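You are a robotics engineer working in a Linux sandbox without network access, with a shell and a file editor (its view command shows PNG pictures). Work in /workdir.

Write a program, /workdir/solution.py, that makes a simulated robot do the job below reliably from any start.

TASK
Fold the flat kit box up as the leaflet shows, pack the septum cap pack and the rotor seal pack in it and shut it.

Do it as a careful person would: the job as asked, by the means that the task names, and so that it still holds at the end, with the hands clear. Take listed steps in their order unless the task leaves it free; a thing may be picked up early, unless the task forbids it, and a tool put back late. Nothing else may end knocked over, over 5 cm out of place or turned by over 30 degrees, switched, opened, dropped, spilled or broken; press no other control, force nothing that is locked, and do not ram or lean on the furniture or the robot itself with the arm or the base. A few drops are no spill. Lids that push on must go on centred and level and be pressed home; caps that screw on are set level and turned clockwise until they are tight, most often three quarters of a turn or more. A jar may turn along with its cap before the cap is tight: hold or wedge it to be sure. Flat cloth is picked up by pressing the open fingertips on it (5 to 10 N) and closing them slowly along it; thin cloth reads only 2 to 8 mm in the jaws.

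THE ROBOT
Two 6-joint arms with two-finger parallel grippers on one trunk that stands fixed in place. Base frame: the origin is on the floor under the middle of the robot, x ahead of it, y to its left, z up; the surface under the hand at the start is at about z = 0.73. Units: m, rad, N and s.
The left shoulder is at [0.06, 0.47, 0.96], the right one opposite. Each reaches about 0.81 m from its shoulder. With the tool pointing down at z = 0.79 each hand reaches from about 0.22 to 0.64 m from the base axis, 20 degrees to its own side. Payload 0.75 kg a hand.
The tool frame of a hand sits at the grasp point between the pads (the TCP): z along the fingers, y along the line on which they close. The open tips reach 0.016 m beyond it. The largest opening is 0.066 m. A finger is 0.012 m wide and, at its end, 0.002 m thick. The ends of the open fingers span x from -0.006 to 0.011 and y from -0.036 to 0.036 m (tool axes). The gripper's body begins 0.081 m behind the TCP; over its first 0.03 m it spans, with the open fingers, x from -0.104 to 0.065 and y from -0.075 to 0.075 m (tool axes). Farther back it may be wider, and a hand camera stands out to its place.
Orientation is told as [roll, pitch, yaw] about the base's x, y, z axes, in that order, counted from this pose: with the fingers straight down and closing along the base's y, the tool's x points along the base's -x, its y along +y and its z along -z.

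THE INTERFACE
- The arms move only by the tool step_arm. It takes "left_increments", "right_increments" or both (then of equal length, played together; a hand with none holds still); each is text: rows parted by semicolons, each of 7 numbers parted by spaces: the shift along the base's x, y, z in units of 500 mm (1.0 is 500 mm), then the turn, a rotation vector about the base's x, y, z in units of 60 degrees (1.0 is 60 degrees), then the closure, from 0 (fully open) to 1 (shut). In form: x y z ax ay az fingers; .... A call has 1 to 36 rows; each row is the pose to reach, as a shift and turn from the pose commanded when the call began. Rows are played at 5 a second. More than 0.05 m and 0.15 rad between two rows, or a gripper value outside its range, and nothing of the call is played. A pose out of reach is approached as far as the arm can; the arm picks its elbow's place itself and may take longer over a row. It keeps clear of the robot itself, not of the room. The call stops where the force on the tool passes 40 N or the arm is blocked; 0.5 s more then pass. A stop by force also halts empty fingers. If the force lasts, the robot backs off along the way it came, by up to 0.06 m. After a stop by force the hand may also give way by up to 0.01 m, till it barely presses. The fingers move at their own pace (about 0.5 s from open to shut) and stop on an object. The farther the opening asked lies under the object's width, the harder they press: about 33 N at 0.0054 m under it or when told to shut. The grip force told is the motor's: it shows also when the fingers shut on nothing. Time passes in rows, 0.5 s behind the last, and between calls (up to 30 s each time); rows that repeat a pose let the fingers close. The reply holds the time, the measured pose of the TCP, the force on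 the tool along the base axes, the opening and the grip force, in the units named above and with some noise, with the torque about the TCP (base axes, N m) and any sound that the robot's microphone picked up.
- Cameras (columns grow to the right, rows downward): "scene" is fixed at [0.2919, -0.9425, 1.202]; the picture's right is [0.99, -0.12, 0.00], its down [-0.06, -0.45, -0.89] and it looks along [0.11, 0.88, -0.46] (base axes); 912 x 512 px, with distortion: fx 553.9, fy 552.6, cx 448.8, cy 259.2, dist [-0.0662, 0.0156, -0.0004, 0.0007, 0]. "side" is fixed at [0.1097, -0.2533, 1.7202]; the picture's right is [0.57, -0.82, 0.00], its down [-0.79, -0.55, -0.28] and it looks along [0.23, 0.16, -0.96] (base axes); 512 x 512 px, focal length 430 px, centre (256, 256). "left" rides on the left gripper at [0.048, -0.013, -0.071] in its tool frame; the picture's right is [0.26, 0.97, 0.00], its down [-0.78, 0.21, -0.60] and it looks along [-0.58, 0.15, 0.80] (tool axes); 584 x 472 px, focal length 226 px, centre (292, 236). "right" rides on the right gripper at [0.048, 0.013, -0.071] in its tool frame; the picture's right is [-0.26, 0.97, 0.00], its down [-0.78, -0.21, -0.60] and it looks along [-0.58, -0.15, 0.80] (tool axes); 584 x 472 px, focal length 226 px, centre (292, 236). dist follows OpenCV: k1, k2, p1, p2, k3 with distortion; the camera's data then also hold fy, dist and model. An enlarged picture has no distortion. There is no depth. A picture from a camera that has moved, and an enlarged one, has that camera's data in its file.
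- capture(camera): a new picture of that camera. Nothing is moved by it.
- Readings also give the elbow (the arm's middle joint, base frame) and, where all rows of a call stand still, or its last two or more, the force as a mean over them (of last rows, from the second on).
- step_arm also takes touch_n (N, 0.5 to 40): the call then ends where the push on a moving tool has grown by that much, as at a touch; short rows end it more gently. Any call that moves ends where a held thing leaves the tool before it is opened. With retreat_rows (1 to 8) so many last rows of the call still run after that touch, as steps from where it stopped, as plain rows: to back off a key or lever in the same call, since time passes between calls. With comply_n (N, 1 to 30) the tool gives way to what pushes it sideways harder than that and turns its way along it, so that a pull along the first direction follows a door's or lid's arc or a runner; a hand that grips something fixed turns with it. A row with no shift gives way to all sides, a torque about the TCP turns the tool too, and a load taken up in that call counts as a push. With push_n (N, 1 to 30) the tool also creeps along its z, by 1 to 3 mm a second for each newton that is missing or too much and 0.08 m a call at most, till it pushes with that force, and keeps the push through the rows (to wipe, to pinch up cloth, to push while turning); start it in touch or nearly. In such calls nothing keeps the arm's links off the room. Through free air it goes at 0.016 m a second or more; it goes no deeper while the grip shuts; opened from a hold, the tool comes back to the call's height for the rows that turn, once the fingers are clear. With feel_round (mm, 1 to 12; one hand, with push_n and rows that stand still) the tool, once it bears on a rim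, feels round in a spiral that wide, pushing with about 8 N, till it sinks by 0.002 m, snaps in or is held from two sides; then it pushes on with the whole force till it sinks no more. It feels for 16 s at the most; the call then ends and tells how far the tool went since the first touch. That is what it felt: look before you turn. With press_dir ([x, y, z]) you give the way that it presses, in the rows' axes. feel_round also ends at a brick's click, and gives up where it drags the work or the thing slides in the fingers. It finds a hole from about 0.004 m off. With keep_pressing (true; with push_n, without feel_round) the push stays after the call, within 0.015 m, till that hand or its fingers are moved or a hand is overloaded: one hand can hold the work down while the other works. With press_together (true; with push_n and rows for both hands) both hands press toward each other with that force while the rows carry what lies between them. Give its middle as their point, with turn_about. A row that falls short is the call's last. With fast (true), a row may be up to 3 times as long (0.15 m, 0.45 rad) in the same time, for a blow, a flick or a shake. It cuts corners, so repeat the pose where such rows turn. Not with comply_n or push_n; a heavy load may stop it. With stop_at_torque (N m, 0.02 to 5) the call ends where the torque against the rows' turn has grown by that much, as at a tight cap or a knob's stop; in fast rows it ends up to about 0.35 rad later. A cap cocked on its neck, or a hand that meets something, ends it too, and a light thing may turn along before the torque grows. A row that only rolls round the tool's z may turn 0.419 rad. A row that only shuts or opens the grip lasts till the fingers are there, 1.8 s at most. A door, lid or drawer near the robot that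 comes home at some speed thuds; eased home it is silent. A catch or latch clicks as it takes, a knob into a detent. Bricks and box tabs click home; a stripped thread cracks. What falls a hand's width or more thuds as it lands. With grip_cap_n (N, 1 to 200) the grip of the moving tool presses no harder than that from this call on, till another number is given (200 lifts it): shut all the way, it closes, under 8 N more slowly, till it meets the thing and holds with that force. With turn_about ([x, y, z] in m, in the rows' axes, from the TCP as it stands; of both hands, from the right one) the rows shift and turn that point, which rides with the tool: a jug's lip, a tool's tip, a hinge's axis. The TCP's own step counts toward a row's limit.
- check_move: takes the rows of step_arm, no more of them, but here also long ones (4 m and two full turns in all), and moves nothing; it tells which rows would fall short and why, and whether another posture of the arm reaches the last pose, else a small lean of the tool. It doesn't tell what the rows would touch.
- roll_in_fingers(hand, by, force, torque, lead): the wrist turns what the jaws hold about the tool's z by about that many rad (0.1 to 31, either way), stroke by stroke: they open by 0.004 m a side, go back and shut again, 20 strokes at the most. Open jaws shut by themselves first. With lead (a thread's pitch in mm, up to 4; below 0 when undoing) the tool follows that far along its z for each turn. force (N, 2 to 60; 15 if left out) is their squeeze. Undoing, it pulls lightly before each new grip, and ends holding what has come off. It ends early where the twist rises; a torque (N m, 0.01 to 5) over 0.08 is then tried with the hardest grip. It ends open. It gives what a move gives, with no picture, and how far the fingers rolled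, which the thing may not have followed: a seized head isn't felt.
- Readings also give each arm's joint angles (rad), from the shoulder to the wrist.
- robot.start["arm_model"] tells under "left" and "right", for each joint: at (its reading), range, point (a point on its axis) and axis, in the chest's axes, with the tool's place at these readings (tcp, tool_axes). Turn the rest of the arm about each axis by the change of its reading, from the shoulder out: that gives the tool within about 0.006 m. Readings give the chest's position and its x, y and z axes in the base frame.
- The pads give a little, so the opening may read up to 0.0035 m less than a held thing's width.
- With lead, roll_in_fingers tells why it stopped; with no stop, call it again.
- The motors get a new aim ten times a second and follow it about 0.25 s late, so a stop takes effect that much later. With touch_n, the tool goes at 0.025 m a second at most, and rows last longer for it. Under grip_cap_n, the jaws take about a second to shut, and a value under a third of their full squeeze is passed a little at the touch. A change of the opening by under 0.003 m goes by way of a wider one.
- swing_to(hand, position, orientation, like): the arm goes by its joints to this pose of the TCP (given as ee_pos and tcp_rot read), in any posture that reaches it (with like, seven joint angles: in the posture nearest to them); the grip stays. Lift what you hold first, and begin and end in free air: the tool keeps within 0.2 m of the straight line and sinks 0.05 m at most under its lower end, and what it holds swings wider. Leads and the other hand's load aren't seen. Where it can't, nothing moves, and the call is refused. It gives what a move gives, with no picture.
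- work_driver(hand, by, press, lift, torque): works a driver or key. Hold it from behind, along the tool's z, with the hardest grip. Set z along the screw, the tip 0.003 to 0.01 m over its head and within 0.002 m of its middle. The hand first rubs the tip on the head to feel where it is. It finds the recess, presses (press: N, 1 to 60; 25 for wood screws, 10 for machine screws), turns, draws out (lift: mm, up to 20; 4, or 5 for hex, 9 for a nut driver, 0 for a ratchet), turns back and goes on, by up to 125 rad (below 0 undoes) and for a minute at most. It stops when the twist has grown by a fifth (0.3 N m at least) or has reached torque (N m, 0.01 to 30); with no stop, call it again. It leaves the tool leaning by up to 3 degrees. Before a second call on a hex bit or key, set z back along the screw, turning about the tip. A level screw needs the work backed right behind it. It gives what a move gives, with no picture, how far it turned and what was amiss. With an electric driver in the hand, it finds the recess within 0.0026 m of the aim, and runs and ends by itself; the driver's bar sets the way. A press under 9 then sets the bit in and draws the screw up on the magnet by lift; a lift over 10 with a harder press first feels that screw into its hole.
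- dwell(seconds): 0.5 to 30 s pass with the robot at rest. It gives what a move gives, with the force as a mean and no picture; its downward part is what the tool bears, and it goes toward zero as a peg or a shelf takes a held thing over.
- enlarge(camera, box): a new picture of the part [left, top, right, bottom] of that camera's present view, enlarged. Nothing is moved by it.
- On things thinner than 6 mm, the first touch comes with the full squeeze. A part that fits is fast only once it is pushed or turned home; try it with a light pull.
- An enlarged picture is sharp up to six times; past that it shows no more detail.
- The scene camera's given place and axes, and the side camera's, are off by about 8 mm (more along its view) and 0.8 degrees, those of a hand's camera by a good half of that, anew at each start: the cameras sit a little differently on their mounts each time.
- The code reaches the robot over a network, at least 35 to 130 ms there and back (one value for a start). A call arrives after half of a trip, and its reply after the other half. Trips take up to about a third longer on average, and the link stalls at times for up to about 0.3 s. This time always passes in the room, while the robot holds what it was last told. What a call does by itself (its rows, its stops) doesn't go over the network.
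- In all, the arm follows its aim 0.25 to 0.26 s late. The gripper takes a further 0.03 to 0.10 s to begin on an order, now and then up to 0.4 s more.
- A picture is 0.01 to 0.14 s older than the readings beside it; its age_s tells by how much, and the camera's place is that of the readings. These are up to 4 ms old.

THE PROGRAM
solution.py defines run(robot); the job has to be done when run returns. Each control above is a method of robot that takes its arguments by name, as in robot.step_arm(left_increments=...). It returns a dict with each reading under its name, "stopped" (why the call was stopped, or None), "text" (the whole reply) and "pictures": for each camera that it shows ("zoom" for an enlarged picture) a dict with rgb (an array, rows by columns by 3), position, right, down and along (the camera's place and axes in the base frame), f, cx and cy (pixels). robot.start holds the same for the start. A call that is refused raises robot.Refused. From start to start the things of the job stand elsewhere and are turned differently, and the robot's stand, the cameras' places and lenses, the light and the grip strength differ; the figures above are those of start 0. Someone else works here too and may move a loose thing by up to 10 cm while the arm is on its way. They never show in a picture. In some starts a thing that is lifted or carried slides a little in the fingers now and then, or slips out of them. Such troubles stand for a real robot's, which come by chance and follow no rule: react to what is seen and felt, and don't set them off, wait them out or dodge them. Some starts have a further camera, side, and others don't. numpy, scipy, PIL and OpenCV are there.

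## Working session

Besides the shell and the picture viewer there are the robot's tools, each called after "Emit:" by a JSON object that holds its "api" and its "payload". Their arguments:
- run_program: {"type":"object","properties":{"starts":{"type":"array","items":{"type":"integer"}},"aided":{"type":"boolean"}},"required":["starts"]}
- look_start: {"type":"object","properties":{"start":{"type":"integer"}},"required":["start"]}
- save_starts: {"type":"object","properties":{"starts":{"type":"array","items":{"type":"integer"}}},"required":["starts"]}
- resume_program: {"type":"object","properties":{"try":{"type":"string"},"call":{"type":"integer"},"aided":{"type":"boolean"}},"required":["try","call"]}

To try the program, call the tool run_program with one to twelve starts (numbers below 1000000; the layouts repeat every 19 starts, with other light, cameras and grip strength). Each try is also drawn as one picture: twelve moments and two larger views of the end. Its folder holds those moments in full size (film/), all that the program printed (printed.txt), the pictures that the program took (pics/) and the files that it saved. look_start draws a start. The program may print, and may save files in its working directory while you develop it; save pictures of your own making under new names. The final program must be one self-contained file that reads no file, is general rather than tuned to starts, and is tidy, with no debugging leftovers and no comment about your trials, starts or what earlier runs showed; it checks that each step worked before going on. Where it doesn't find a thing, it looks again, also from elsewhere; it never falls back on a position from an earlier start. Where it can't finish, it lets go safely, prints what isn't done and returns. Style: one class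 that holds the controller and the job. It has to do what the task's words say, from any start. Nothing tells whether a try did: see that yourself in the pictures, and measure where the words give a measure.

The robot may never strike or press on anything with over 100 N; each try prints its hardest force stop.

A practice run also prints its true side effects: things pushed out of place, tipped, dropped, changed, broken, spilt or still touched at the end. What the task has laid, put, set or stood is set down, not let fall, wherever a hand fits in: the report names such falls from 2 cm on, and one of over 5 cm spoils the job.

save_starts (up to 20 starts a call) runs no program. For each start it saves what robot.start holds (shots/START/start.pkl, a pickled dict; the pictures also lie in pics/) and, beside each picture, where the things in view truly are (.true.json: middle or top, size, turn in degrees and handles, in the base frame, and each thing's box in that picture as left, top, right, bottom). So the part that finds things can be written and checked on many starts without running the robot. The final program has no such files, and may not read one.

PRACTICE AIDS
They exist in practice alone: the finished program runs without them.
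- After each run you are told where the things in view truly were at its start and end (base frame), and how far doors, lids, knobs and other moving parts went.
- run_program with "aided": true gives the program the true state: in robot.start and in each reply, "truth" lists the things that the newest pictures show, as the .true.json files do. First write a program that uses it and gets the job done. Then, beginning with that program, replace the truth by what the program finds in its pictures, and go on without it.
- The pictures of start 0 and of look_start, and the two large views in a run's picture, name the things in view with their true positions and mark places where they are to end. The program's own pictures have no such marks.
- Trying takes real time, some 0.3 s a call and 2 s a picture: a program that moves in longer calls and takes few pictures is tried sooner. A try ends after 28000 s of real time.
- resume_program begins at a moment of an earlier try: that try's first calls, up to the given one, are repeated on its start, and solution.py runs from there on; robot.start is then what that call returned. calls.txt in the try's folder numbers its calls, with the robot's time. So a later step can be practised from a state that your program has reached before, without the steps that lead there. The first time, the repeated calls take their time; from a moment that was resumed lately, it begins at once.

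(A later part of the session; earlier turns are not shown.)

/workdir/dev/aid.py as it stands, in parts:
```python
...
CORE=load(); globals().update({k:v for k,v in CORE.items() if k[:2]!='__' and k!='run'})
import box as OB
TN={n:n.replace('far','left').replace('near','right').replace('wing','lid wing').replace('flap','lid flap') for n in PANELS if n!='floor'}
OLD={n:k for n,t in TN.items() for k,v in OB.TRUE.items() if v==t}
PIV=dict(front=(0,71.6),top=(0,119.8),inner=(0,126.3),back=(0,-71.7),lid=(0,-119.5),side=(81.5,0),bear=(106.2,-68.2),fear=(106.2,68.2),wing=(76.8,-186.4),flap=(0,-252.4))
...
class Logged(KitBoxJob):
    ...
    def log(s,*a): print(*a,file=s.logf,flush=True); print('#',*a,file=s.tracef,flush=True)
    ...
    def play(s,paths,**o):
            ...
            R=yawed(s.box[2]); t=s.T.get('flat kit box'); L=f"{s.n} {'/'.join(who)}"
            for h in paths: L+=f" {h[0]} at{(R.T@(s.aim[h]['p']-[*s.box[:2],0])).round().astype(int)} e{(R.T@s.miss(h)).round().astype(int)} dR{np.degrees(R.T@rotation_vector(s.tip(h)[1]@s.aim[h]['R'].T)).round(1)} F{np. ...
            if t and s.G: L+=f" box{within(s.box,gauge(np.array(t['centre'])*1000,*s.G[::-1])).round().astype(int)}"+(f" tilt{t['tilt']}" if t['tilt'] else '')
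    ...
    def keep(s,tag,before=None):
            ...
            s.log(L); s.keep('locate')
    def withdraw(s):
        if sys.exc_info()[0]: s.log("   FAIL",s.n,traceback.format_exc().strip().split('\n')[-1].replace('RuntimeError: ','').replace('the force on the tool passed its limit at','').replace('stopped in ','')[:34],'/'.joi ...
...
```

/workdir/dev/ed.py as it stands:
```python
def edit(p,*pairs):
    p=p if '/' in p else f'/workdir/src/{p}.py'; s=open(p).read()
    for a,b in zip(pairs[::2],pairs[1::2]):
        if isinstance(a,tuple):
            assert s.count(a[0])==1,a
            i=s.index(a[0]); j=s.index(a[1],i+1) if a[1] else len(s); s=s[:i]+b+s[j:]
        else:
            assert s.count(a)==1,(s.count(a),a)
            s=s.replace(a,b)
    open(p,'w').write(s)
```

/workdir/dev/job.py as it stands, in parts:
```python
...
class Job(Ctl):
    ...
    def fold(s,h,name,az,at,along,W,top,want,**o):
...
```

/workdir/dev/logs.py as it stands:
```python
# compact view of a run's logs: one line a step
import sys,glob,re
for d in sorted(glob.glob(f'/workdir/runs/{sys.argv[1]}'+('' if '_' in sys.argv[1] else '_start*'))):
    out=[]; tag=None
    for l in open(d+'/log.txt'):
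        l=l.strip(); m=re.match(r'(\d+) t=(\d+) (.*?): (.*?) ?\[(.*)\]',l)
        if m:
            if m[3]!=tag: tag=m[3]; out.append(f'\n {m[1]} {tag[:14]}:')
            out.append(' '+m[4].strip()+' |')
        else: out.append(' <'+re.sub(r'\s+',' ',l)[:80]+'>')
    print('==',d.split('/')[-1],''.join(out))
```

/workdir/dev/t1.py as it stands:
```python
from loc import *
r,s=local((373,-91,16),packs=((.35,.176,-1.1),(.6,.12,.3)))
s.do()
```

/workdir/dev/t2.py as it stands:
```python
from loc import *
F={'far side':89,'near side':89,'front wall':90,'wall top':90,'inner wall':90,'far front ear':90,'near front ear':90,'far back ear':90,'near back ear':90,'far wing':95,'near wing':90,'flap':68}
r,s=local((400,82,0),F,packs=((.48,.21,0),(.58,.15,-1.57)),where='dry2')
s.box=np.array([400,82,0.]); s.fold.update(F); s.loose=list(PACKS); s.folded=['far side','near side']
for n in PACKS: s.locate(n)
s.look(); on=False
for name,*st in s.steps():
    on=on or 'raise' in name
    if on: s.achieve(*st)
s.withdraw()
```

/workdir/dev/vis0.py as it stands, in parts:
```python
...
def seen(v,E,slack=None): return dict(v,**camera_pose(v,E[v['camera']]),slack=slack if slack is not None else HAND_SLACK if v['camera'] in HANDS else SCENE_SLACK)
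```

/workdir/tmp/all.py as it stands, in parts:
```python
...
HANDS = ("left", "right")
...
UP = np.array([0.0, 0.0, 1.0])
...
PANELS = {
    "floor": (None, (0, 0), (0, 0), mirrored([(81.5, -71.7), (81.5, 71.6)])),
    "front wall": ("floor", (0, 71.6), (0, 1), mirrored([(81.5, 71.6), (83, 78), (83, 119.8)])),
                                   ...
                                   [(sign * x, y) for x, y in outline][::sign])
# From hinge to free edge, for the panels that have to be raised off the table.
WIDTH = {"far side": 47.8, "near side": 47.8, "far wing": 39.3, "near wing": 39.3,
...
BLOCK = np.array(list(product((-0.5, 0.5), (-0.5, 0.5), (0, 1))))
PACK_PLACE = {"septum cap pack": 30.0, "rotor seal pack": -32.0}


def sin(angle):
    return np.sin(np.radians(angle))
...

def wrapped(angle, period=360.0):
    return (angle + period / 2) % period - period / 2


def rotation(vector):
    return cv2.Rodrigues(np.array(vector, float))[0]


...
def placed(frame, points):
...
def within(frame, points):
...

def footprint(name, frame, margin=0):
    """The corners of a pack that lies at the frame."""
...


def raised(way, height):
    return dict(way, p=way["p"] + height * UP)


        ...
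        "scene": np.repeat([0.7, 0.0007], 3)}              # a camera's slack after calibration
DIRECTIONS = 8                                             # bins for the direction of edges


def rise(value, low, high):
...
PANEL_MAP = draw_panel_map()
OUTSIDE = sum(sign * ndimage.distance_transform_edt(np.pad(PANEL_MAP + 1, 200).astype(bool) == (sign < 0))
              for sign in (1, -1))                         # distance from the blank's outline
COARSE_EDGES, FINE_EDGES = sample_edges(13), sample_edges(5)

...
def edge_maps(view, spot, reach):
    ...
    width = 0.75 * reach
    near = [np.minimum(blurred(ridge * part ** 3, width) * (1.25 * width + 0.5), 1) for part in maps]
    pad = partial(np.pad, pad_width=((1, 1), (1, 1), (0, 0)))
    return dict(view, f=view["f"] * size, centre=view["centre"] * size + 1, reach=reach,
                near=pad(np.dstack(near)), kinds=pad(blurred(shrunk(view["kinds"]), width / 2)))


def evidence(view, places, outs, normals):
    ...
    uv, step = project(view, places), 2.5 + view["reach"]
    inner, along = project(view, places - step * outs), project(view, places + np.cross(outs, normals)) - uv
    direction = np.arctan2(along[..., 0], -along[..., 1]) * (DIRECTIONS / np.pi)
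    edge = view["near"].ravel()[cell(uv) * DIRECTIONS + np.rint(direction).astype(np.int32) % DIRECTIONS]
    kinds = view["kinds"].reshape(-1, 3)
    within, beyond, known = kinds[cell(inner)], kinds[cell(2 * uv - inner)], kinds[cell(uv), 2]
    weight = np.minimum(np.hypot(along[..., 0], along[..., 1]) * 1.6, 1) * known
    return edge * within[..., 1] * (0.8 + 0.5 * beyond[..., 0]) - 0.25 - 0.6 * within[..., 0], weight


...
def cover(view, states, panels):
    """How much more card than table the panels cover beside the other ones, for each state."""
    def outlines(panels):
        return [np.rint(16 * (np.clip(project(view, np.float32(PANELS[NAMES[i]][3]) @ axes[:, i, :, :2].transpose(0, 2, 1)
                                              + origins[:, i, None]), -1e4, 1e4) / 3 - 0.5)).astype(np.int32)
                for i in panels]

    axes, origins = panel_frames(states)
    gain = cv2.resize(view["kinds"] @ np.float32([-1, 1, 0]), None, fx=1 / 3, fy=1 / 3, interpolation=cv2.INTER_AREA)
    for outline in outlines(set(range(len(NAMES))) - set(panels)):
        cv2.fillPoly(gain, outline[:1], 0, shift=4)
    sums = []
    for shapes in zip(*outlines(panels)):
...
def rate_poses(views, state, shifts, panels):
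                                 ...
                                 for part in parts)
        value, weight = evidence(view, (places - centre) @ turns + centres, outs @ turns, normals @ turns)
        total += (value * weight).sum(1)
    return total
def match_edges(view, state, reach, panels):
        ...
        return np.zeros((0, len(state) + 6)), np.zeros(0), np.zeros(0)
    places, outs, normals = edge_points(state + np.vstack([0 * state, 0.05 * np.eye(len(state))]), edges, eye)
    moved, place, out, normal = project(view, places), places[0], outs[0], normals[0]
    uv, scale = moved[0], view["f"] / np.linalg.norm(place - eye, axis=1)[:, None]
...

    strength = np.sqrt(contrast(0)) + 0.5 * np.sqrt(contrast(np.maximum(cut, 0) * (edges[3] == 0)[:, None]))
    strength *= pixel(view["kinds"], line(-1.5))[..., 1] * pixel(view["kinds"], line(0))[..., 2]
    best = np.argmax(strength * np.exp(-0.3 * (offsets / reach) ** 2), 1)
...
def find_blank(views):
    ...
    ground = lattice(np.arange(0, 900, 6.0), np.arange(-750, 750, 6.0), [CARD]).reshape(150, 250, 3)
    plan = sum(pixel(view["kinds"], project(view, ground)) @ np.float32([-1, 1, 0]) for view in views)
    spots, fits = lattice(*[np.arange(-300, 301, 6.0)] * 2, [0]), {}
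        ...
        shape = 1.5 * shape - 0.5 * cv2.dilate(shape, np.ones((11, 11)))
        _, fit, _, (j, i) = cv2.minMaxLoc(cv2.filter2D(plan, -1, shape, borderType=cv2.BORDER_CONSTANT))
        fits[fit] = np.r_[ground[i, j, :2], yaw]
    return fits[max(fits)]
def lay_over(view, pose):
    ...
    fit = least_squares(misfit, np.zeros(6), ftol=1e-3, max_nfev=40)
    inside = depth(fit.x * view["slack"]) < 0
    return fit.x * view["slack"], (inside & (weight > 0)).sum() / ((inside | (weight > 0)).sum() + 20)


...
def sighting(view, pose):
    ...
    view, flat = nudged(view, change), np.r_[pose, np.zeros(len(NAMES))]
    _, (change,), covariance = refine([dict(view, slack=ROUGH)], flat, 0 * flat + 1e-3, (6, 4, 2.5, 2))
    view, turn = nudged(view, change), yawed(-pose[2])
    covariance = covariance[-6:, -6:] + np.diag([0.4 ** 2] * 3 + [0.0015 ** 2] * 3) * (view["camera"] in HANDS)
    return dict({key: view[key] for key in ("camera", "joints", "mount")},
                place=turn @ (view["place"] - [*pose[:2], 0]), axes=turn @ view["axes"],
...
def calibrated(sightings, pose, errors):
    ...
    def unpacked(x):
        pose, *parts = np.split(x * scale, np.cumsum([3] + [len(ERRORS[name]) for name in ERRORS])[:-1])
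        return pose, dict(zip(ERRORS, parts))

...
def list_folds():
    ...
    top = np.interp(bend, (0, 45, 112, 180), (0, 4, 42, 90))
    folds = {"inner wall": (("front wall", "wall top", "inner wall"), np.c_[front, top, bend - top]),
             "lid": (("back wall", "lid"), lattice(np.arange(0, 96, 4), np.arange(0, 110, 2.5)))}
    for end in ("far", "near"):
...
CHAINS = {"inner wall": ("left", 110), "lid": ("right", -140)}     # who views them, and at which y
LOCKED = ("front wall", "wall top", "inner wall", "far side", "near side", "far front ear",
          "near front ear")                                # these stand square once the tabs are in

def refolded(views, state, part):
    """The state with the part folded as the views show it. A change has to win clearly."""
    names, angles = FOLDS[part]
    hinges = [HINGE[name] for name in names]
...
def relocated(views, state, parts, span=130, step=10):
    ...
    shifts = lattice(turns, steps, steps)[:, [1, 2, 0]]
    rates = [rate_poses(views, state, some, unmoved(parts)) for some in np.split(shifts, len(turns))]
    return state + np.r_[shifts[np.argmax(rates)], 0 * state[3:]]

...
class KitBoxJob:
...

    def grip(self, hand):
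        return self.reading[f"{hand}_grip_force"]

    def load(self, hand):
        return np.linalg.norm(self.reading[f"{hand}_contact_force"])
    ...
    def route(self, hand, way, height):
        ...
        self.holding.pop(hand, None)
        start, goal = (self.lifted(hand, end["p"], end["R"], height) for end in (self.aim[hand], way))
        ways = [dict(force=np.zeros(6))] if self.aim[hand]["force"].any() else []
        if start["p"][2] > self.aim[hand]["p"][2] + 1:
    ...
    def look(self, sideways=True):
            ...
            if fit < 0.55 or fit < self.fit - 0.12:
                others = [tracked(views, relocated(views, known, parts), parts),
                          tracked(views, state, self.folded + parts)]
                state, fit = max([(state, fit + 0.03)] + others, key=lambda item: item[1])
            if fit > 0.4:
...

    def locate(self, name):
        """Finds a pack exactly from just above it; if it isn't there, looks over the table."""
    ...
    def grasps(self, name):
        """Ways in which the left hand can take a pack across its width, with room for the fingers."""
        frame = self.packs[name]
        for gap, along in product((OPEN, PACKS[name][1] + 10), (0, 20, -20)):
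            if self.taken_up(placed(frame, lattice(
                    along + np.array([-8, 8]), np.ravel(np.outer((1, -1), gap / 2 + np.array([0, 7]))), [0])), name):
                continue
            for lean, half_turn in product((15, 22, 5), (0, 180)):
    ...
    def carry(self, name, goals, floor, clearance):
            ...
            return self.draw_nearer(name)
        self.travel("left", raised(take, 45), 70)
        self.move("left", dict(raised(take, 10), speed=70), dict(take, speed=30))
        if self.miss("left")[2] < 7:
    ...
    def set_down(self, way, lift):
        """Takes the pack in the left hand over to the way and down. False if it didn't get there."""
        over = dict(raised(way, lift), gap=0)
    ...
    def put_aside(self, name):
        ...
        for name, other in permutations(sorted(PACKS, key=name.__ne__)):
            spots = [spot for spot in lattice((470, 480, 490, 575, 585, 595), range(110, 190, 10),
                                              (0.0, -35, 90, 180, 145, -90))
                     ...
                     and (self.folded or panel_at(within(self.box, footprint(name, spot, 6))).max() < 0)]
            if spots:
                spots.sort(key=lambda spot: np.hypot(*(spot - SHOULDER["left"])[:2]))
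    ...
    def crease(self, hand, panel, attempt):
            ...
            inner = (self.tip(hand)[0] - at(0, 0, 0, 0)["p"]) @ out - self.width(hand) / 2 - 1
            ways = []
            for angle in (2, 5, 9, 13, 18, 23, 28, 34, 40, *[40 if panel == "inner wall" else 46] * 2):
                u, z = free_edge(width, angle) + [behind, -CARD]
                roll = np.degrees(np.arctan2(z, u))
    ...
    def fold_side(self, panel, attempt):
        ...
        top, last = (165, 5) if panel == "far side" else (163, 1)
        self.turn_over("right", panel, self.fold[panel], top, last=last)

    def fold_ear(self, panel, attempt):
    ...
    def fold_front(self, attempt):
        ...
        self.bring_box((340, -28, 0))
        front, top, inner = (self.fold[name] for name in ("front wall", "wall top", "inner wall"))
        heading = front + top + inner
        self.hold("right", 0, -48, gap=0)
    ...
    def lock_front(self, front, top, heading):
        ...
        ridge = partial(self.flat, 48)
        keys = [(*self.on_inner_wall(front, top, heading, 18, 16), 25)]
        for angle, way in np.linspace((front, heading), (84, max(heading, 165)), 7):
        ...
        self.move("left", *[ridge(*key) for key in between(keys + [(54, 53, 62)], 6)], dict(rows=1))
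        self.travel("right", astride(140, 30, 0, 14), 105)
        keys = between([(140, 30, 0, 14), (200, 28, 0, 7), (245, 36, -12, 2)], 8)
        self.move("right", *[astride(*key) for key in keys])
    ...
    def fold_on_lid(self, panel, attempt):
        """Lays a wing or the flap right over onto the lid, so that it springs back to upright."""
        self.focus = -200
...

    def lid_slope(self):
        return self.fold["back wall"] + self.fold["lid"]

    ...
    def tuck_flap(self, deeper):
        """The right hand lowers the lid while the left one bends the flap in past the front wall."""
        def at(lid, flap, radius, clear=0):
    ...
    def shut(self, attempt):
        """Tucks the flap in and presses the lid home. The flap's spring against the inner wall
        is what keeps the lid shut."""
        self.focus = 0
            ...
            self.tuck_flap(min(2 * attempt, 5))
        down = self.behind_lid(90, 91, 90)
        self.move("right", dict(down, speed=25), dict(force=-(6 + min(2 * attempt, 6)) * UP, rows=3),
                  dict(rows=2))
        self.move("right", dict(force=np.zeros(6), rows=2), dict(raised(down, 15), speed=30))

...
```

```bash
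cd /workdir; grep -E "carry|set_down|draw_nearer|drag" runs/063_start56/trace.txt | sed -n 7,20p | sed -E 's/dR\[[^]]*\] //g' | cut -c1-130; cd dev; python - <<'E'
from ed import edit
edit('sight',
('OUTSIDE = sum(','COARSE_EDGES, FINE'),'''ON_CARD = np.pad(PANEL_MAP >= 0, 200)
OUTSIDE = ndimage.distance_transform_edt(~ON_CARD) - ndimage.distance_transform_edt(ON_CARD)
''',
'''    near = [np.minimum(blurred(ridge * part ** 3, width) * (1.25 * width + 0.5), 1) for part in maps]
''','''    near = np.dstack([blurred(ridge * part ** 3, width) * (1.25 * width + 0.5) for part in maps])
''',
'''                near=pad(np.dstack(near)), kinds=pad(blurred(shrunk(view["kinds"]), width / 2)))
''','''                near=pad(np.minimum(near, 1)), kinds=pad(blurred(shrunk(view["kinds"]), width / 2)))
''',
('    inner, along = project(view, places - step','    kinds = view["kinds"].reshape'),'''    inner = project(view, places - step * outs)
    along = project(view, places + np.cross(outs, normals)) - uv
    direction = np.rint(np.arctan2(along[..., 0], -along[..., 1]) * (DIRECTIONS / np.pi))
    edge = view["near"].ravel()[cell(uv) * DIRECTIONS + direction.astype(np.int32) % DIRECTIONS]
''',
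'''    return edge * within[..., 1] * (0.8 + 0.5 * beyond[..., 0]) - 0.25 - 0.6 * within[..., 0], weight
''','''    support = edge * within[..., 1] * (0.8 + 0.5 * beyond[..., 0])
    return support - 0.25 - 0.6 * within[..., 0], weight
''',
('    def outlines(panels):','    for outline in outlines(set'),'''    def outlines(panels):
        for i in panels:
            corners = np.float32(PANELS[NAMES[i]][3]) @ axes[:, i, :, :2].transpose(0, 2, 1)
            uv = np.clip(project(view, corners + origins[:, i, None]), -1e4, 1e4)
            yield np.rint(16 * (uv / 3 - 0.5)).astype(np.int32)

    axes, origins = panel_frames(states)
    gain = cv2.resize(view["kinds"] @ CARD_NOT_TABLE, None, fx=1 / 3, fy=1 / 3,
                      interpolation=cv2.INTER_AREA)
''',
'''DIRECTIONS = 8                                             # bins for the direction of edges
''','''DIRECTIONS = 8                                             # bins for the direction of edges
CARD_NOT_TABLE = np.float32([-1, 1, 0])                    # weights of a view's "kinds"
''',
'''        value, weight = evidence(view, (places - centre) @ turns + centres, outs @ turns, normals @ turns)
''','''        places = (places - centre) @ turns + centres
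        value, weight = evidence(view, places, outs @ turns, normals @ turns)
''',
'''    places, outs, normals = edge_points(state + np.vstack([0 * state, 0.05 * np.eye(len(state))]), edges, eye)
''','''    states = state + np.vstack([0 * state, 0.05 * np.eye(len(state))])
    places, outs, normals = edge_points(states, edges, eye)
''',
'''    strength = np.sqrt(contrast(0)) + 0.5 * np.sqrt(contrast(np.maximum(cut, 0) * (edges[3] == 0)[:, None]))
''','''    cut_face = np.maximum(cut, 0) * (edges[3] == 0)[:, None]
    strength = np.sqrt(contrast(0)) + 0.5 * np.sqrt(contrast(cut_face))
''',
'''project(view, ground)) @ np.float32([-1, 1, 0]) for view in views)''','''project(view, ground)) @ CARD_NOT_TABLE for view in views)''',
'''        _, fit, _, (j, i) = cv2.minMaxLoc(cv2.filter2D(plan, -1, shape, borderType=cv2.BORDER_CONSTANT))
''','''        covered = cv2.filter2D(plan, -1, shape, borderType=cv2.BORDER_CONSTANT)
        _, fit, _, (j, i) = cv2.minMaxLoc(covered)
''',
'''    inside = depth(fit.x * view["slack"]) < 0
    return fit.x * view["slack"], (inside & (weight > 0)).sum() / ((inside | (weight > 0)).sum() + 20)
''','''    inside, on_card = depth(fit.x * view["slack"]) < 0, weight > 0
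    return fit.x * view["slack"], (inside & on_card).sum() / ((inside | on_card).sum() + 20)
''',
'''    _, (change,), covariance = refine([dict(view, slack=ROUGH)], flat, 0 * flat + 1e-3, (6, 4, 2.5, 2))
''','''    _, (change,), covariance = refine([dict(view, slack=ROUGH)], flat, np.full(len(flat), 1e-3),
                                      (6, 4, 2.5, 2))
''',
'''    covariance = covariance[-6:, -6:] + np.diag([0.4 ** 2] * 3 + [0.0015 ** 2] * 3) * (view["camera"] in HANDS)
''','''    wobble = np.repeat([0.4, 0.0015], 3) * (view["camera"] in HANDS)
    covariance = covariance[-6:, -6:] + np.diag(wobble ** 2)
''',
'''        pose, *parts = np.split(x * scale, np.cumsum([3] + [len(ERRORS[name]) for name in ERRORS])[:-1])
''','''        pose, *parts = np.split(x * scale, np.cumsum([3, *map(len, ERRORS.values())])[:-1])
''',
'''    folds = {"inner wall": (("front wall", "wall top", "inner wall"), np.c_[front, top, bend - top]),
''','''    folds = {"inner wall": (FRONT, np.c_[front, top, bend - top]),
''',
('LOCKED = (','\n\ndef refolded'),'''# These stand square once the tabs are in.
LOCKED = (*FRONT, "far side", "near side", "far front ear", "near front ear")
''',
'''    rates = [rate_poses(views, state, some, unmoved(parts)) for some in np.split(shifts, len(turns))]
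''','''    rates = [rate_poses(views, state, row, unmoved(parts)) for row in np.split(shifts, len(turns))]
''')
edit('head','''# From hinge to free edge,''','''FRONT = ("front wall", "wall top", "inner wall")
# From hinge to free edge,''',
('def wrapped(','def rotation(vector)'),'')
edit('/workdir/dev/aid.py','import box as OB\n','import box as OB\ndef wrapped(a,p=360.): return (a+p/2)%p-p/2\n',
'g{s.grip(h):.0f}',"g{s.reading[h+'_grip_force']:.0f}")
edit('arms',('    def grip(self','    def load('),'',
'''        start, goal = (self.lifted(hand, end["p"], end["R"], height) for end in (self.aim[hand], way))
''','''        start, goal = (self.lifted(hand, at["p"], at["R"], height) for at in (self.aim[hand], way))
''')
edit('looks','''                others = [tracked(views, relocated(views, known, parts), parts),
                          tracked(views, state, self.folded + parts)]
''','''                fixed = LOCKED if "inner wall" in self.folded else ()
                springy = [part for part in self.folded if part not in fixed]
                others = [tracked(views, relocated(views, known, parts), parts),
                          tracked(views, state, springy + parts)]
''',
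'''    def locate(self, name):''','''    def still_there(self, name):
        """Whether the left hand's camera shows a pack where it was last seen."""
        fit, pose, _ = find_pack(self.views(["left"]), name, self.packs[name])
        return fit > 0.2 and np.hypot(*(pose - self.packs[name])[:2]) < 12

    def locate(self, name):''')
edit('steps',
'''"""Ways in which the left hand can take a pack across its width, with room for the fingers."""''','''"""Ways for the left hand to take a pack across its width, with room for the fingers."""''',
('            if self.taken_up(placed(frame, lattice(','                continue'),'''            sides = np.outer((1, -1), (gap / 2, gap / 2 + 7)).ravel()
            if self.taken_up(placed(frame, lattice((along - 8, along + 8), sides, [0])), name):
''',
'''"""Takes the pack in the left hand over to the way and down. False if it didn't get there."""''','''"""Takes the pack in the left hand over to the way and down; False if it fell short."""''',
'''        self.travel("left", raised(take, 45), 70)
''','''        self.travel("left", raised(take, 40), 70)
        if not self.still_there(name):
            return
''',
('            spots = [spot for spot in lattice((470','            if spots:'),'''            spots = [spot for spot in PARKING if self.out_of_the_way(name, spot, 4)
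                     and np.hypot(*(spot - self.packs[other])[:2]) > 98]
            if not self.folded:                     # the blank may still lie there
                spots = [spot for spot in spots
                         if panel_at(within(self.box, footprint(name, spot, 6))).max() < 0]
''',
'''            ways = []
            for angle in (2, 5, 9, 13, 18, 23, 28, 34, 40, *[40 if panel == "inner wall" else 46] * 2):
''','''            ways, top = [], 40 if panel == "inner wall" else 46
            for angle in (2, 5, 9, 13, 18, 23, 28, 34, 40, top, top):
''',
('        self.turn_over("right", panel, self.fold[panel],\n','\n    def lid_slope'),'''        if panel == "flap":
            top = 120 + 4 * self.turns[panel]
            self.turn_over("right", panel, self.fold[panel], top, roll=-18, leans=(0, 10))
        else:
            self.turn_over("right", panel, self.fold[panel], 172)
''',
'''"""Lays a wing or the flap right over onto the lid, so that it springs back to upright."""''','''"""Lays a wing right over onto the lid, so that it springs back to upright. The flap is
        bent less: its spring is needed to keep the lid shut."""''',
'''"""The right hand lowers the lid while the left one bends the flap in past the front wall."""''','''"""The right hand lowers the lid while the left one bends the flap in past the wall."""''',
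'''        down = self.behind_lid(90, 91, 90)
        self.move("right", dict(down, speed=25), dict(force=-(6 + min(2 * attempt, 6)) * UP, rows=3),
                  dict(rows=2))
''','''        down, push = self.behind_lid(90, 91, 90), min(6 + 2 * attempt, 12)
        self.move("right", dict(down, speed=25), dict(force=-push * UP, rows=3), dict(rows=2))
''',
'''        """Tucks the flap in and presses the lid home. The flap's spring against the inner wall
        is what keeps the lid shut."""''','''        """Tucks the flap in and presses the lid home."""''',
'heading, 18, 16), 25)]','heading, 18, 28), 25)]',
'''        self.travel("right", astride(140, 30, 0, 14), 105)
''','''        if self.miss("left")[2] < 2:                # the standing wall would hold the finger up
            return self.move("left", dict(p=self.aim["left"]["p"] + 50 * UP))
        self.travel("right", astride(140, 30, 0, 14), 105)
''',
'''        front, top, inner = (self.fold[name] for name in ("front wall", "wall top", "inner wall"))
''','''        front, top, inner = (self.fold[name] for name in FRONT)
''')
edit('head','''def raised(way, height):''','''def raised(way, height):''',
'''def footprint(name, frame''','''PARKING = lattice((470, 480, 490, 575, 585, 595), range(110, 190, 10), (0.0, -35, 90, 180, 145, -90))


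def footprint(name, frame''')
edit('head','''PARKING = lattice((470, 480, 490, 575, 585, 595), range(110, 190, 10), (0.0, -35, 90, 180, 145, -90))


''','','''PACK_PLACE = {"septum cap pack": 30.0, "rotor seal pack": -32.0}
''','''PACK_PLACE = {"septum cap pack": 30.0, "rotor seal pack": -32.0}
PARKING = np.array(list(product((470.0, 480, 490, 575, 585, 595), range(110, 190, 10),
                                (0, -35, 90, 180, 145, -90))))     # frames for a pack that waits
''')
edit('/workdir/dev/aid.py','    def withdraw(s):','''    def still_there(s,name):
        r=super().still_there(name); v=s.batch[-1:]; f=find_pack([dict(v[0],**read_picture(s.pic))],name,s.packs[name]) if v else None
        s.log('   THERE' if r else '   GONE',round(f[0],2),'' if f[1] is None else (f[1]-s.packs[name])[:2].round().astype(int)); s.keep('there'); return r
    def withdraw(s):''')
E
cd ..; cat src/{head,sight,packs,arms,looks,steps}.py > tmp/all.py; python dev/lint.py tmp/all.py | grep -v "unused local"; cd dev; (OMP_NUM_THREADS=1 timeout 570 python t1.py | tail -5; python logs.py dry | sed -E 's/ q[0-9]+//g' | cut -c1-300)
```

```text
67 carry/travel l at[220 146 57] e[1 1 -6] F4 w66.3/66.0 g0 box[0 0] 
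68 put_aside/carry l at[220 146  6] e[1 -2 7] F22 w66.3/66.0 g0 box[0 0] 
69 put_aside/carry l at[220 146 80] e[-1 -1 5] F12 w66.3/66.0 g0 box[0 0] 
74 carry/travel l at[218 146 57] e[0 0 5] F7 w66.3/66.0 g0 box[0 0] 
75 put_aside/carry l at[218 146  6] e[0 -3 2] F22 w66.3/66.0 g0 box[0 0] 
76 put_aside/carry l at[218 146  6] e[1 -4 1] F16 w41.1/0.0 g13 box[0 0] 
77 carry/set_down l at[262 227 38] e[1 -1 -3] F21 w41.1/0.0 g14 box[0 0] 
78 carry/set_down l at[262 227  5] e[2 -1 5] F13 w41.1/0.0 g13 box[0 0] 
79 put_aside/carry l at[262 227 80] e[1 0 1] F7 w51.1/51.0 g0 box[0 0] 
90 slide_box/drag l at[16 219  6] e[-3 -1 0] F12 w20.7/20.0 g0 r at[-113 -63  6] e[3 -7 -1] F9 w19.3/20.0 g0 box[-30 76] 
91 slide_box/drag r at[-117 -53  6] e[3 -9 -1] F8 w19.2/20.0 g0 box[-30 77] 
92 slide_box/drag l at[14 217 76] e[2 -1 -1] F8 w20.7/20.0 g0 r at[-114 -62  76] e[2 0 -2] F7 w19.8/20.0 g0 box[-30 77] 
450 carry/travel l at[91 136 57] e[-5 -1 -4] F5 w66.0/66.0 g0 box[-1 -1] 
451 pack/carry l at[91 136  6] e[-3 1 -2] F12 w66.0/66.0 g0 box[-1 -1] 
unused set()
missing attrs set() unused {'__init__', 'do'} clash set()
long lines [] 1763
The box is folded, packed and shut.
== dry_start0 
 44 survey: | <PACK sep [350 176 -63] v3> <PACK rot [600 120 18] v3> <PACK sep [350 176 -64]> <THERE 0.97 [0 0]> <PACK sep [470 182 -90]> |
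 81 far side up: | fs=15 | fs=86 ffe=-18 fbe=-19 | |
 121 near side up: | ns=17 | ns=83 nfe=-18 nbe=-19 | |
 161 far back ear i: | fbe=93 |
 184 near back ear : ns=87 nbe=92 |
 196 far front ear : ffe=93 |
 207 near front ear: nfe=92 |
 220 front: in=11 fs=89 ns=91 | top=4 in=32 | front=42 | <TEXT 252 heard: click, click> front=90 top=87 in=94 |
 273 far wing up: in=90 | fw=12 | fw=96 |
 304 flap up: flap=14 | flap=67 |
 326 near wing up: | nw=14 | nw=99 |
 360 raise the back: lid=20 | back=32 lid=26 | <PACK sep [470 182 -90]> <THERE 0.98 [ 0 -1]> <PACK sep [421 45 -89]>
 389 pack the septu: | <PACK rot [600 120 17]> <THERE 0.92 [-1 0]> <PACK rot [358 44 -89]>
 404 pack the rotor: |
 422 shut the lid: back=89 lid=96 (ERR flap-18) | <ALL DONE>
```

```bash
cd /workdir/dev; python - <<'E'
from ed import edit
edit('steps','''        if self.miss("left")[2] < 7:
''','''        if 4 < self.miss("left")[2] < 12:
            self.insist("left", 4)
        if self.miss("left")[2] < 7:
''')
E
OMP_NUM_THREADS=1 python t2.py | tail -3; python logs.py dry2 | tail -3; cp -r ../src ../old/src_065; cat ../solution.py
```

```text
 67 pack the septu: q53 | <PACK rot [580 150 -90]> <THERE 0.94 [0 0]> <PACK rot [354 42 -90]>
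 82 pack the rotor: q56 |
 100 shut the lid: back=90 lid=93 (ERR flap-18) q59 | <ALL DONE>
import sys
sys.path.insert(0,'/workdir/dev')
from aid import *
def run(robot):
    Logged(robot).do()
```

Emit:
{"api": "run_program", "payload": {"starts": [68,69,70,72,73,74,77,79,86,94], "aided": true}}

```text
start 68: the program ran to its end; ended at 200 s after 125 calls; force stops 0; side effects: none; picture: runs/065_start68/film.png
truly, at the start (base frame, m): flat kit box middle [0.357, 0.07, 0.731], turned 164.0 degrees; septum cap pack middle [0.233, 0.299, 0.742], turned -103.0 degrees; flat kit box inside top [0.356, 0.068, 0.733], turned 164.0 degrees; rotor seal pack middle [0.373, 0.338, 0.741], turned 168.0 degrees; flat kit box back wall middle [0.33, -0.022, 0.731], turned to -0.0 degrees (shut 90.0, open 0.0); flat kit box right back ear middle [0.229, 0.008, 0.731], turned to 0.0 degrees (shut 90.0, open 0.0); flat kit box lid middle [0.306, -0.109, 0.731], turned to -0.0 degrees (shut 90.0, open 0.0); flat kit box right lid wing middle [0.213, -0.086, 0.731], turned to 0.0 degrees (shut 90.0, open 0.0); flat kit box right side middle [0.255, 0.099, 0.731], turned to -0.0 degrees (shut 90.0, open 0.0); flat kit box left back ear middle [0.432, -0.051, 0.731], turned to 0.0 degrees (shut 90.0, open 0.0); flat kit box left lid wing middle [0.396, -0.138, 0.731], turned to 0.0 degrees (shut 90.0, open 0.0); flat kit box left side middle [0.458, 0.041, 0.731], turned to -0.0 degrees (shut 90.0, open 0.0); flat kit box lid flap middle [0.282, -0.192, 0.731], turned to 0.0 degrees (shut 90.0, open 0.0); flat kit box front wall middle [0.383, 0.162, 0.731], turned to -0.0 degrees (shut 90.0, open 0.0); flat kit box right front ear middle [0.282,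 0.193, 0.731], turned to -0.0 degrees (shut 90.0, open 0.0); flat kit box inner wall middle [0.398, 0.214, 0.731], turned to 0.0 degrees (shut 90.0, open 0.0)
truly, at the end (base frame, m): flat kit box middle [0.357, 0.07, 0.731], turned 164.0 degrees; septum cap pack middle [0.233, 0.299, 0.742], turned -103.0 degrees; flat kit box inside top [0.356, 0.068, 0.733], turned 164.0 degrees; rotor seal pack middle [0.373, 0.338, 0.741], turned 168.0 degrees; flat kit box inner wall middle [0.398, 0.214, 0.731], turned to 0.0 degrees (shut 90.0, open 0.0); flat kit box right front ear middle [0.282, 0.193, 0.731], turned to -0.0 degrees (shut 90.0, open 0.0); flat kit box lid flap middle [0.282, -0.192, 0.731], turned to 0.0 degrees (shut 90.0, open 0.0); flat kit box wall top middle [0.391, 0.188, 0.731], turned to -0.0 degrees (shut 90.0, open 0.0); flat kit box front wall middle [0.383, 0.162, 0.731], turned to -0.0 degrees (shut 90.0, open 0.0); flat kit box left lid wing middle [0.396, -0.138, 0.731], turned to 0.0 degrees (shut 90.0, open 0.0); flat kit box lid middle [0.306, -0.109, 0.731], turned to -0.0 degrees (shut 90.0, open 0.0); flat kit box right side middle [0.255, 0.099, 0.731], turned to -0.0 degrees (shut 90.0, open 0.0); flat kit box left front ear middle [0.485, 0.135, 0.731], turned to -0.0 degrees (shut 90.0, open 0.0); flat kit box right lid wing middle [0.213, -0.086, 0.731], turned to 0.0 degrees (shut 90.0, open 0.0); flat kit box left back ear middle [0.432, -0.051, 0.731], turned to 0.0 degrees (shut 90.0, open 0.0); flat kit box back wall middle [0.33, -0.022, 0.731], turned to -0.0 degrees (shut 90.0, open 0.0)
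truly, parts that move: flat kit box back wall turns from 90 (shut) to 0 (open) degrees: -0 at the start, -0 to -0 on the way, -0 at the end; flat kit box right back ear turns from 90 (shut) to 0 (open) degrees: 0 at the start, 0 to 0 on the way, 0 at the end; flat kit box lid turns from 90 (shut) to 0 (open) degrees: -0 at the start, -0 to -0 on the way, -0 at the end; flat kit box right lid wing turns from 90 (shut) to 0 (open) degrees: 0 at the start, 0 to 0 on the way, 0 at the end; flat kit box right side turns from 90 (shut) to 0 (open) degrees: -0 at the start, -0 to -0 on the way, -0 at the end; flat kit box left back ear turns from 90 (shut) to 0 (open) degrees: 0 at the start, 0 to 0 on the way, 0 at the end; flat kit box left lid wing turns from 90 (shut) to 0 (open) degrees: 0 at the start, 0 to 0 on the way, 0 at the end; flat kit box left side turns from 90 (shut) to 0 (open) degrees: -0 at the start, -0 to -0 on the way, -0 at the end
Interrupted: the rotor seal pack is not seen
Interrupted: the rotor seal pack is not seen
Not done: find the flat box and both packs; fold the far side up; fold the near side up; fold the far back ear in; fold the near back ear in; fold the far front ear in; fold the near front ear in; roll the front wall over and lock it; fold the far wing up; fold the flap up; fold the near wing up; raise the back wall; pack the septum cap pack; pack the rotor seal pack; shut the lid

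start 69: the program ran to its end; ended at 1155 s after 542 calls; force stops 2, the hardest at 40 N; side effects: none; picture: runs/065_start69/film.png
truly, at the start (base frame, m): flat kit box middle [0.377, -0.137, 0.731], turned -176.0 degrees; septum cap pack middle [0.311, 0.181, 0.742], turned -87.0 degrees; flat kit box inside top [0.377, -0.139, 0.733], turned -176.0 degrees; rotor seal pack middle [0.507, 0.129, 0.741], turned -42.0 degrees; flat kit box back wall middle [0.384, -0.232, 0.731], turned to -0.0 degrees (shut 90.0, open 0.0); flat kit box right back ear middle [0.279, -0.24, 0.731], turned to 0.0 degrees (shut 90.0, open 0.0); flat kit box right side middle [0.272, -0.145, 0.731], turned to -0.0 degrees (shut 90.0, open 0.0); flat kit box left back ear middle [0.489, -0.224, 0.731], turned to 0.0 degrees (shut 90.0, open 0.0); flat kit box left side middle [0.482, -0.129, 0.731], turned to -0.0 degrees (shut 90.0, open 0.0); flat kit box lid middle [0.391, -0.323, 0.731], turned to -0.0 degrees (shut 90.0, open 0.0); flat kit box front wall middle [0.37, -0.041, 0.731], turned to -0.0 degrees (shut 90.0, open 0.0); flat kit box right lid wing middle [0.296, -0.333, 0.731], turned to 0.0 degrees (shut 90.0, open 0.0); flat kit box left lid wing middle [0.486, -0.319, 0.731], turned to 0.0 degrees (shut 90.0, open 0.0); flat kit box wall top middle [0.368, -0.014, 0.731], turned to -0.0 degrees (shut 90.0, open 0.0); flat kit box right front ear middle [0.265, -0.047, 0.731], turned to -0.0 degrees (shut 90.0, open 0.0); flat kit box left front ear middle [0.475, -0.032, 0.731], turned to -0.0 degrees (shut 90.0, open 0.0)
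truly, at the end (base frame, m): flat kit box middle [0.397, 0.047, 0.731], turned 179.0 degrees; septum cap pack middle [0.427, 0.047, 0.745], turned -92.0 degrees; flat kit box inside top [0.397, 0.046, 0.733], turned 179.0 degrees; rotor seal pack middle [0.364, 0.049, 0.744], turned -90.0 degrees; flat kit box wall top middle [0.399, 0.116, 0.779], turned to 91.0 degrees (shut 90.0, open 0.0); flat kit box right front ear middle [0.346, 0.117, 0.756], turned to 89.6 degrees (shut 90.0, open 0.0); flat kit box front wall middle [0.399, 0.119, 0.756], turned to 89.4 degrees (shut 90.0, open 0.0); flat kit box inner wall middle [0.399, 0.112, 0.756], turned to 88.2 degrees (shut 90.0, open 0.0); flat kit box lid flap middle [0.399, 0.107, 0.753], turned to 84.4 degrees (shut 90.0, open 0.0); flat kit box left front ear middle [0.451, 0.115, 0.756], turned to 89.6 degrees (shut 90.0, open 0.0); flat kit box right side middle [0.316, 0.049, 0.756], turned to 89.7 degrees (shut 90.0, open 0.0); flat kit box lid middle [0.397, 0.04, 0.776], turned to 95.3 degrees (shut 90.0, open 0.0); flat kit box right lid wing middle [0.32, 0.044, 0.758], turned to 90.9 degrees (shut 90.0, open 0.0); flat kit box right back ear middle [0.341, -0.02, 0.756], turned to 89.4 degrees (shut 90.0, open 0.0); flat kit box back wall middle [0.395, -0.025, 0.756], turned to 87.6 degrees (shut 90.0, open 0.0); flat kit box left lid wing middle [0.472, 0.041, 0.758], turned to 95.1 degrees (shut 90.0, open 0.0)
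truly, parts that move: flat kit box back wall turns from 90 (shut) to 0 (open) degrees: -0 at the start, -0.9 to 90.6 on the way, 87.6 at the end; flat kit box right back ear turns from 90 (shut) to 0 (open) degrees: 0 at the start, -78.4 to 172 on the way, 89.4 at the end; flat kit box right side turns from 90 (shut) to 0 (open) degrees: -0 at the start, -0 to 160.9 on the way, 89.7 at the end; flat kit box left back ear turns from 90 (shut) to 0 (open) degrees: 0 at the start, -78.6 to 171 on the way, 89.4 at the end; flat kit box left side turns from 90 (shut) to 0 (open) degrees: -0 at the start, -0 to 160.9 on the way, 89.7 at the end; flat kit box lid turns from 90 (shut) to 0 (open) degrees: -0 at the start, -0.4 to 95.3 on the way, 95.3 at the end; flat kit box front wall turns from 90 (shut) to 0 (open) degrees: -0 at the start, -0.3 to 90.7 on the way, 89.4 at the end; flat kit box right lid wing turns from 90 (shut) to 0 (open) degrees: 0 at the start, 0 to 172 on the way, 90.9 at the end
Interrupted: stopped in row 14 (right hand): the force on the tool passed its limit at 40 N (the readings are from after the stop); the commanded pose is now the measured one
Interrupted: stopped in row 12 (left hand): the force on the tool passed its limit at 40 N (the readings are from after the stop); the commanded pose is now the measured one
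The box is folded, packed and shut.

start 70: the program ran to its end; ended at 1022 s after 461 calls; force stops 1, the hardest at 40 N; side effects: none; picture: runs/065_start70/film.png
truly, at the start (base frame, m): flat kit box middle [0.404, -0.046, 0.731], turned 150.0 degrees; septum cap pack middle [0.307, 0.26, 0.742], turned 5.0 degrees; flat kit box inside top [0.403, -0.047, 0.733], turned 150.0 degrees; rotor seal pack middle [0.509, 0.183, 0.741], turned 24.0 degrees; flat kit box right side middle [0.312, 0.007, 0.731], turned to -0.0 degrees (shut 90.0, open 0.0); flat kit box back wall middle [0.356, -0.129, 0.731], turned to -0.0 degrees (shut 90.0, open 0.0); flat kit box right back ear middle [0.265, -0.076, 0.731], turned to 0.0 degrees (shut 90.0, open 0.0); flat kit box front wall middle [0.451, 0.037, 0.731], turned to -0.0 degrees (shut 90.0, open 0.0); flat kit box right front ear middle [0.361, 0.091, 0.731], turned to -0.0 degrees (shut 90.0, open 0.0); flat kit box left side middle [0.495, -0.098, 0.731], turned to -0.0 degrees (shut 90.0, open 0.0); flat kit box wall top middle [0.465, 0.061, 0.731], turned to -0.0 degrees (shut 90.0, open 0.0); flat kit box lid middle [0.311, -0.207, 0.731], turned to -0.0 degrees (shut 90.0, open 0.0); flat kit box left back ear middle [0.448, -0.181, 0.731], turned to 0.0 degrees (shut 90.0, open 0.0); flat kit box right lid wing middle [0.227, -0.162, 0.731], turned to 0.0 degrees (shut 90.0, open 0.0); flat kit box inner wall middle [0.478, 0.084, 0.731], turned to 0.0 degrees (shut 90.0, open 0.0); flat kit box left front ear middle [0.544, -0.014, 0.731], turned to -0.0 degrees (shut 90.0, open 0.0)
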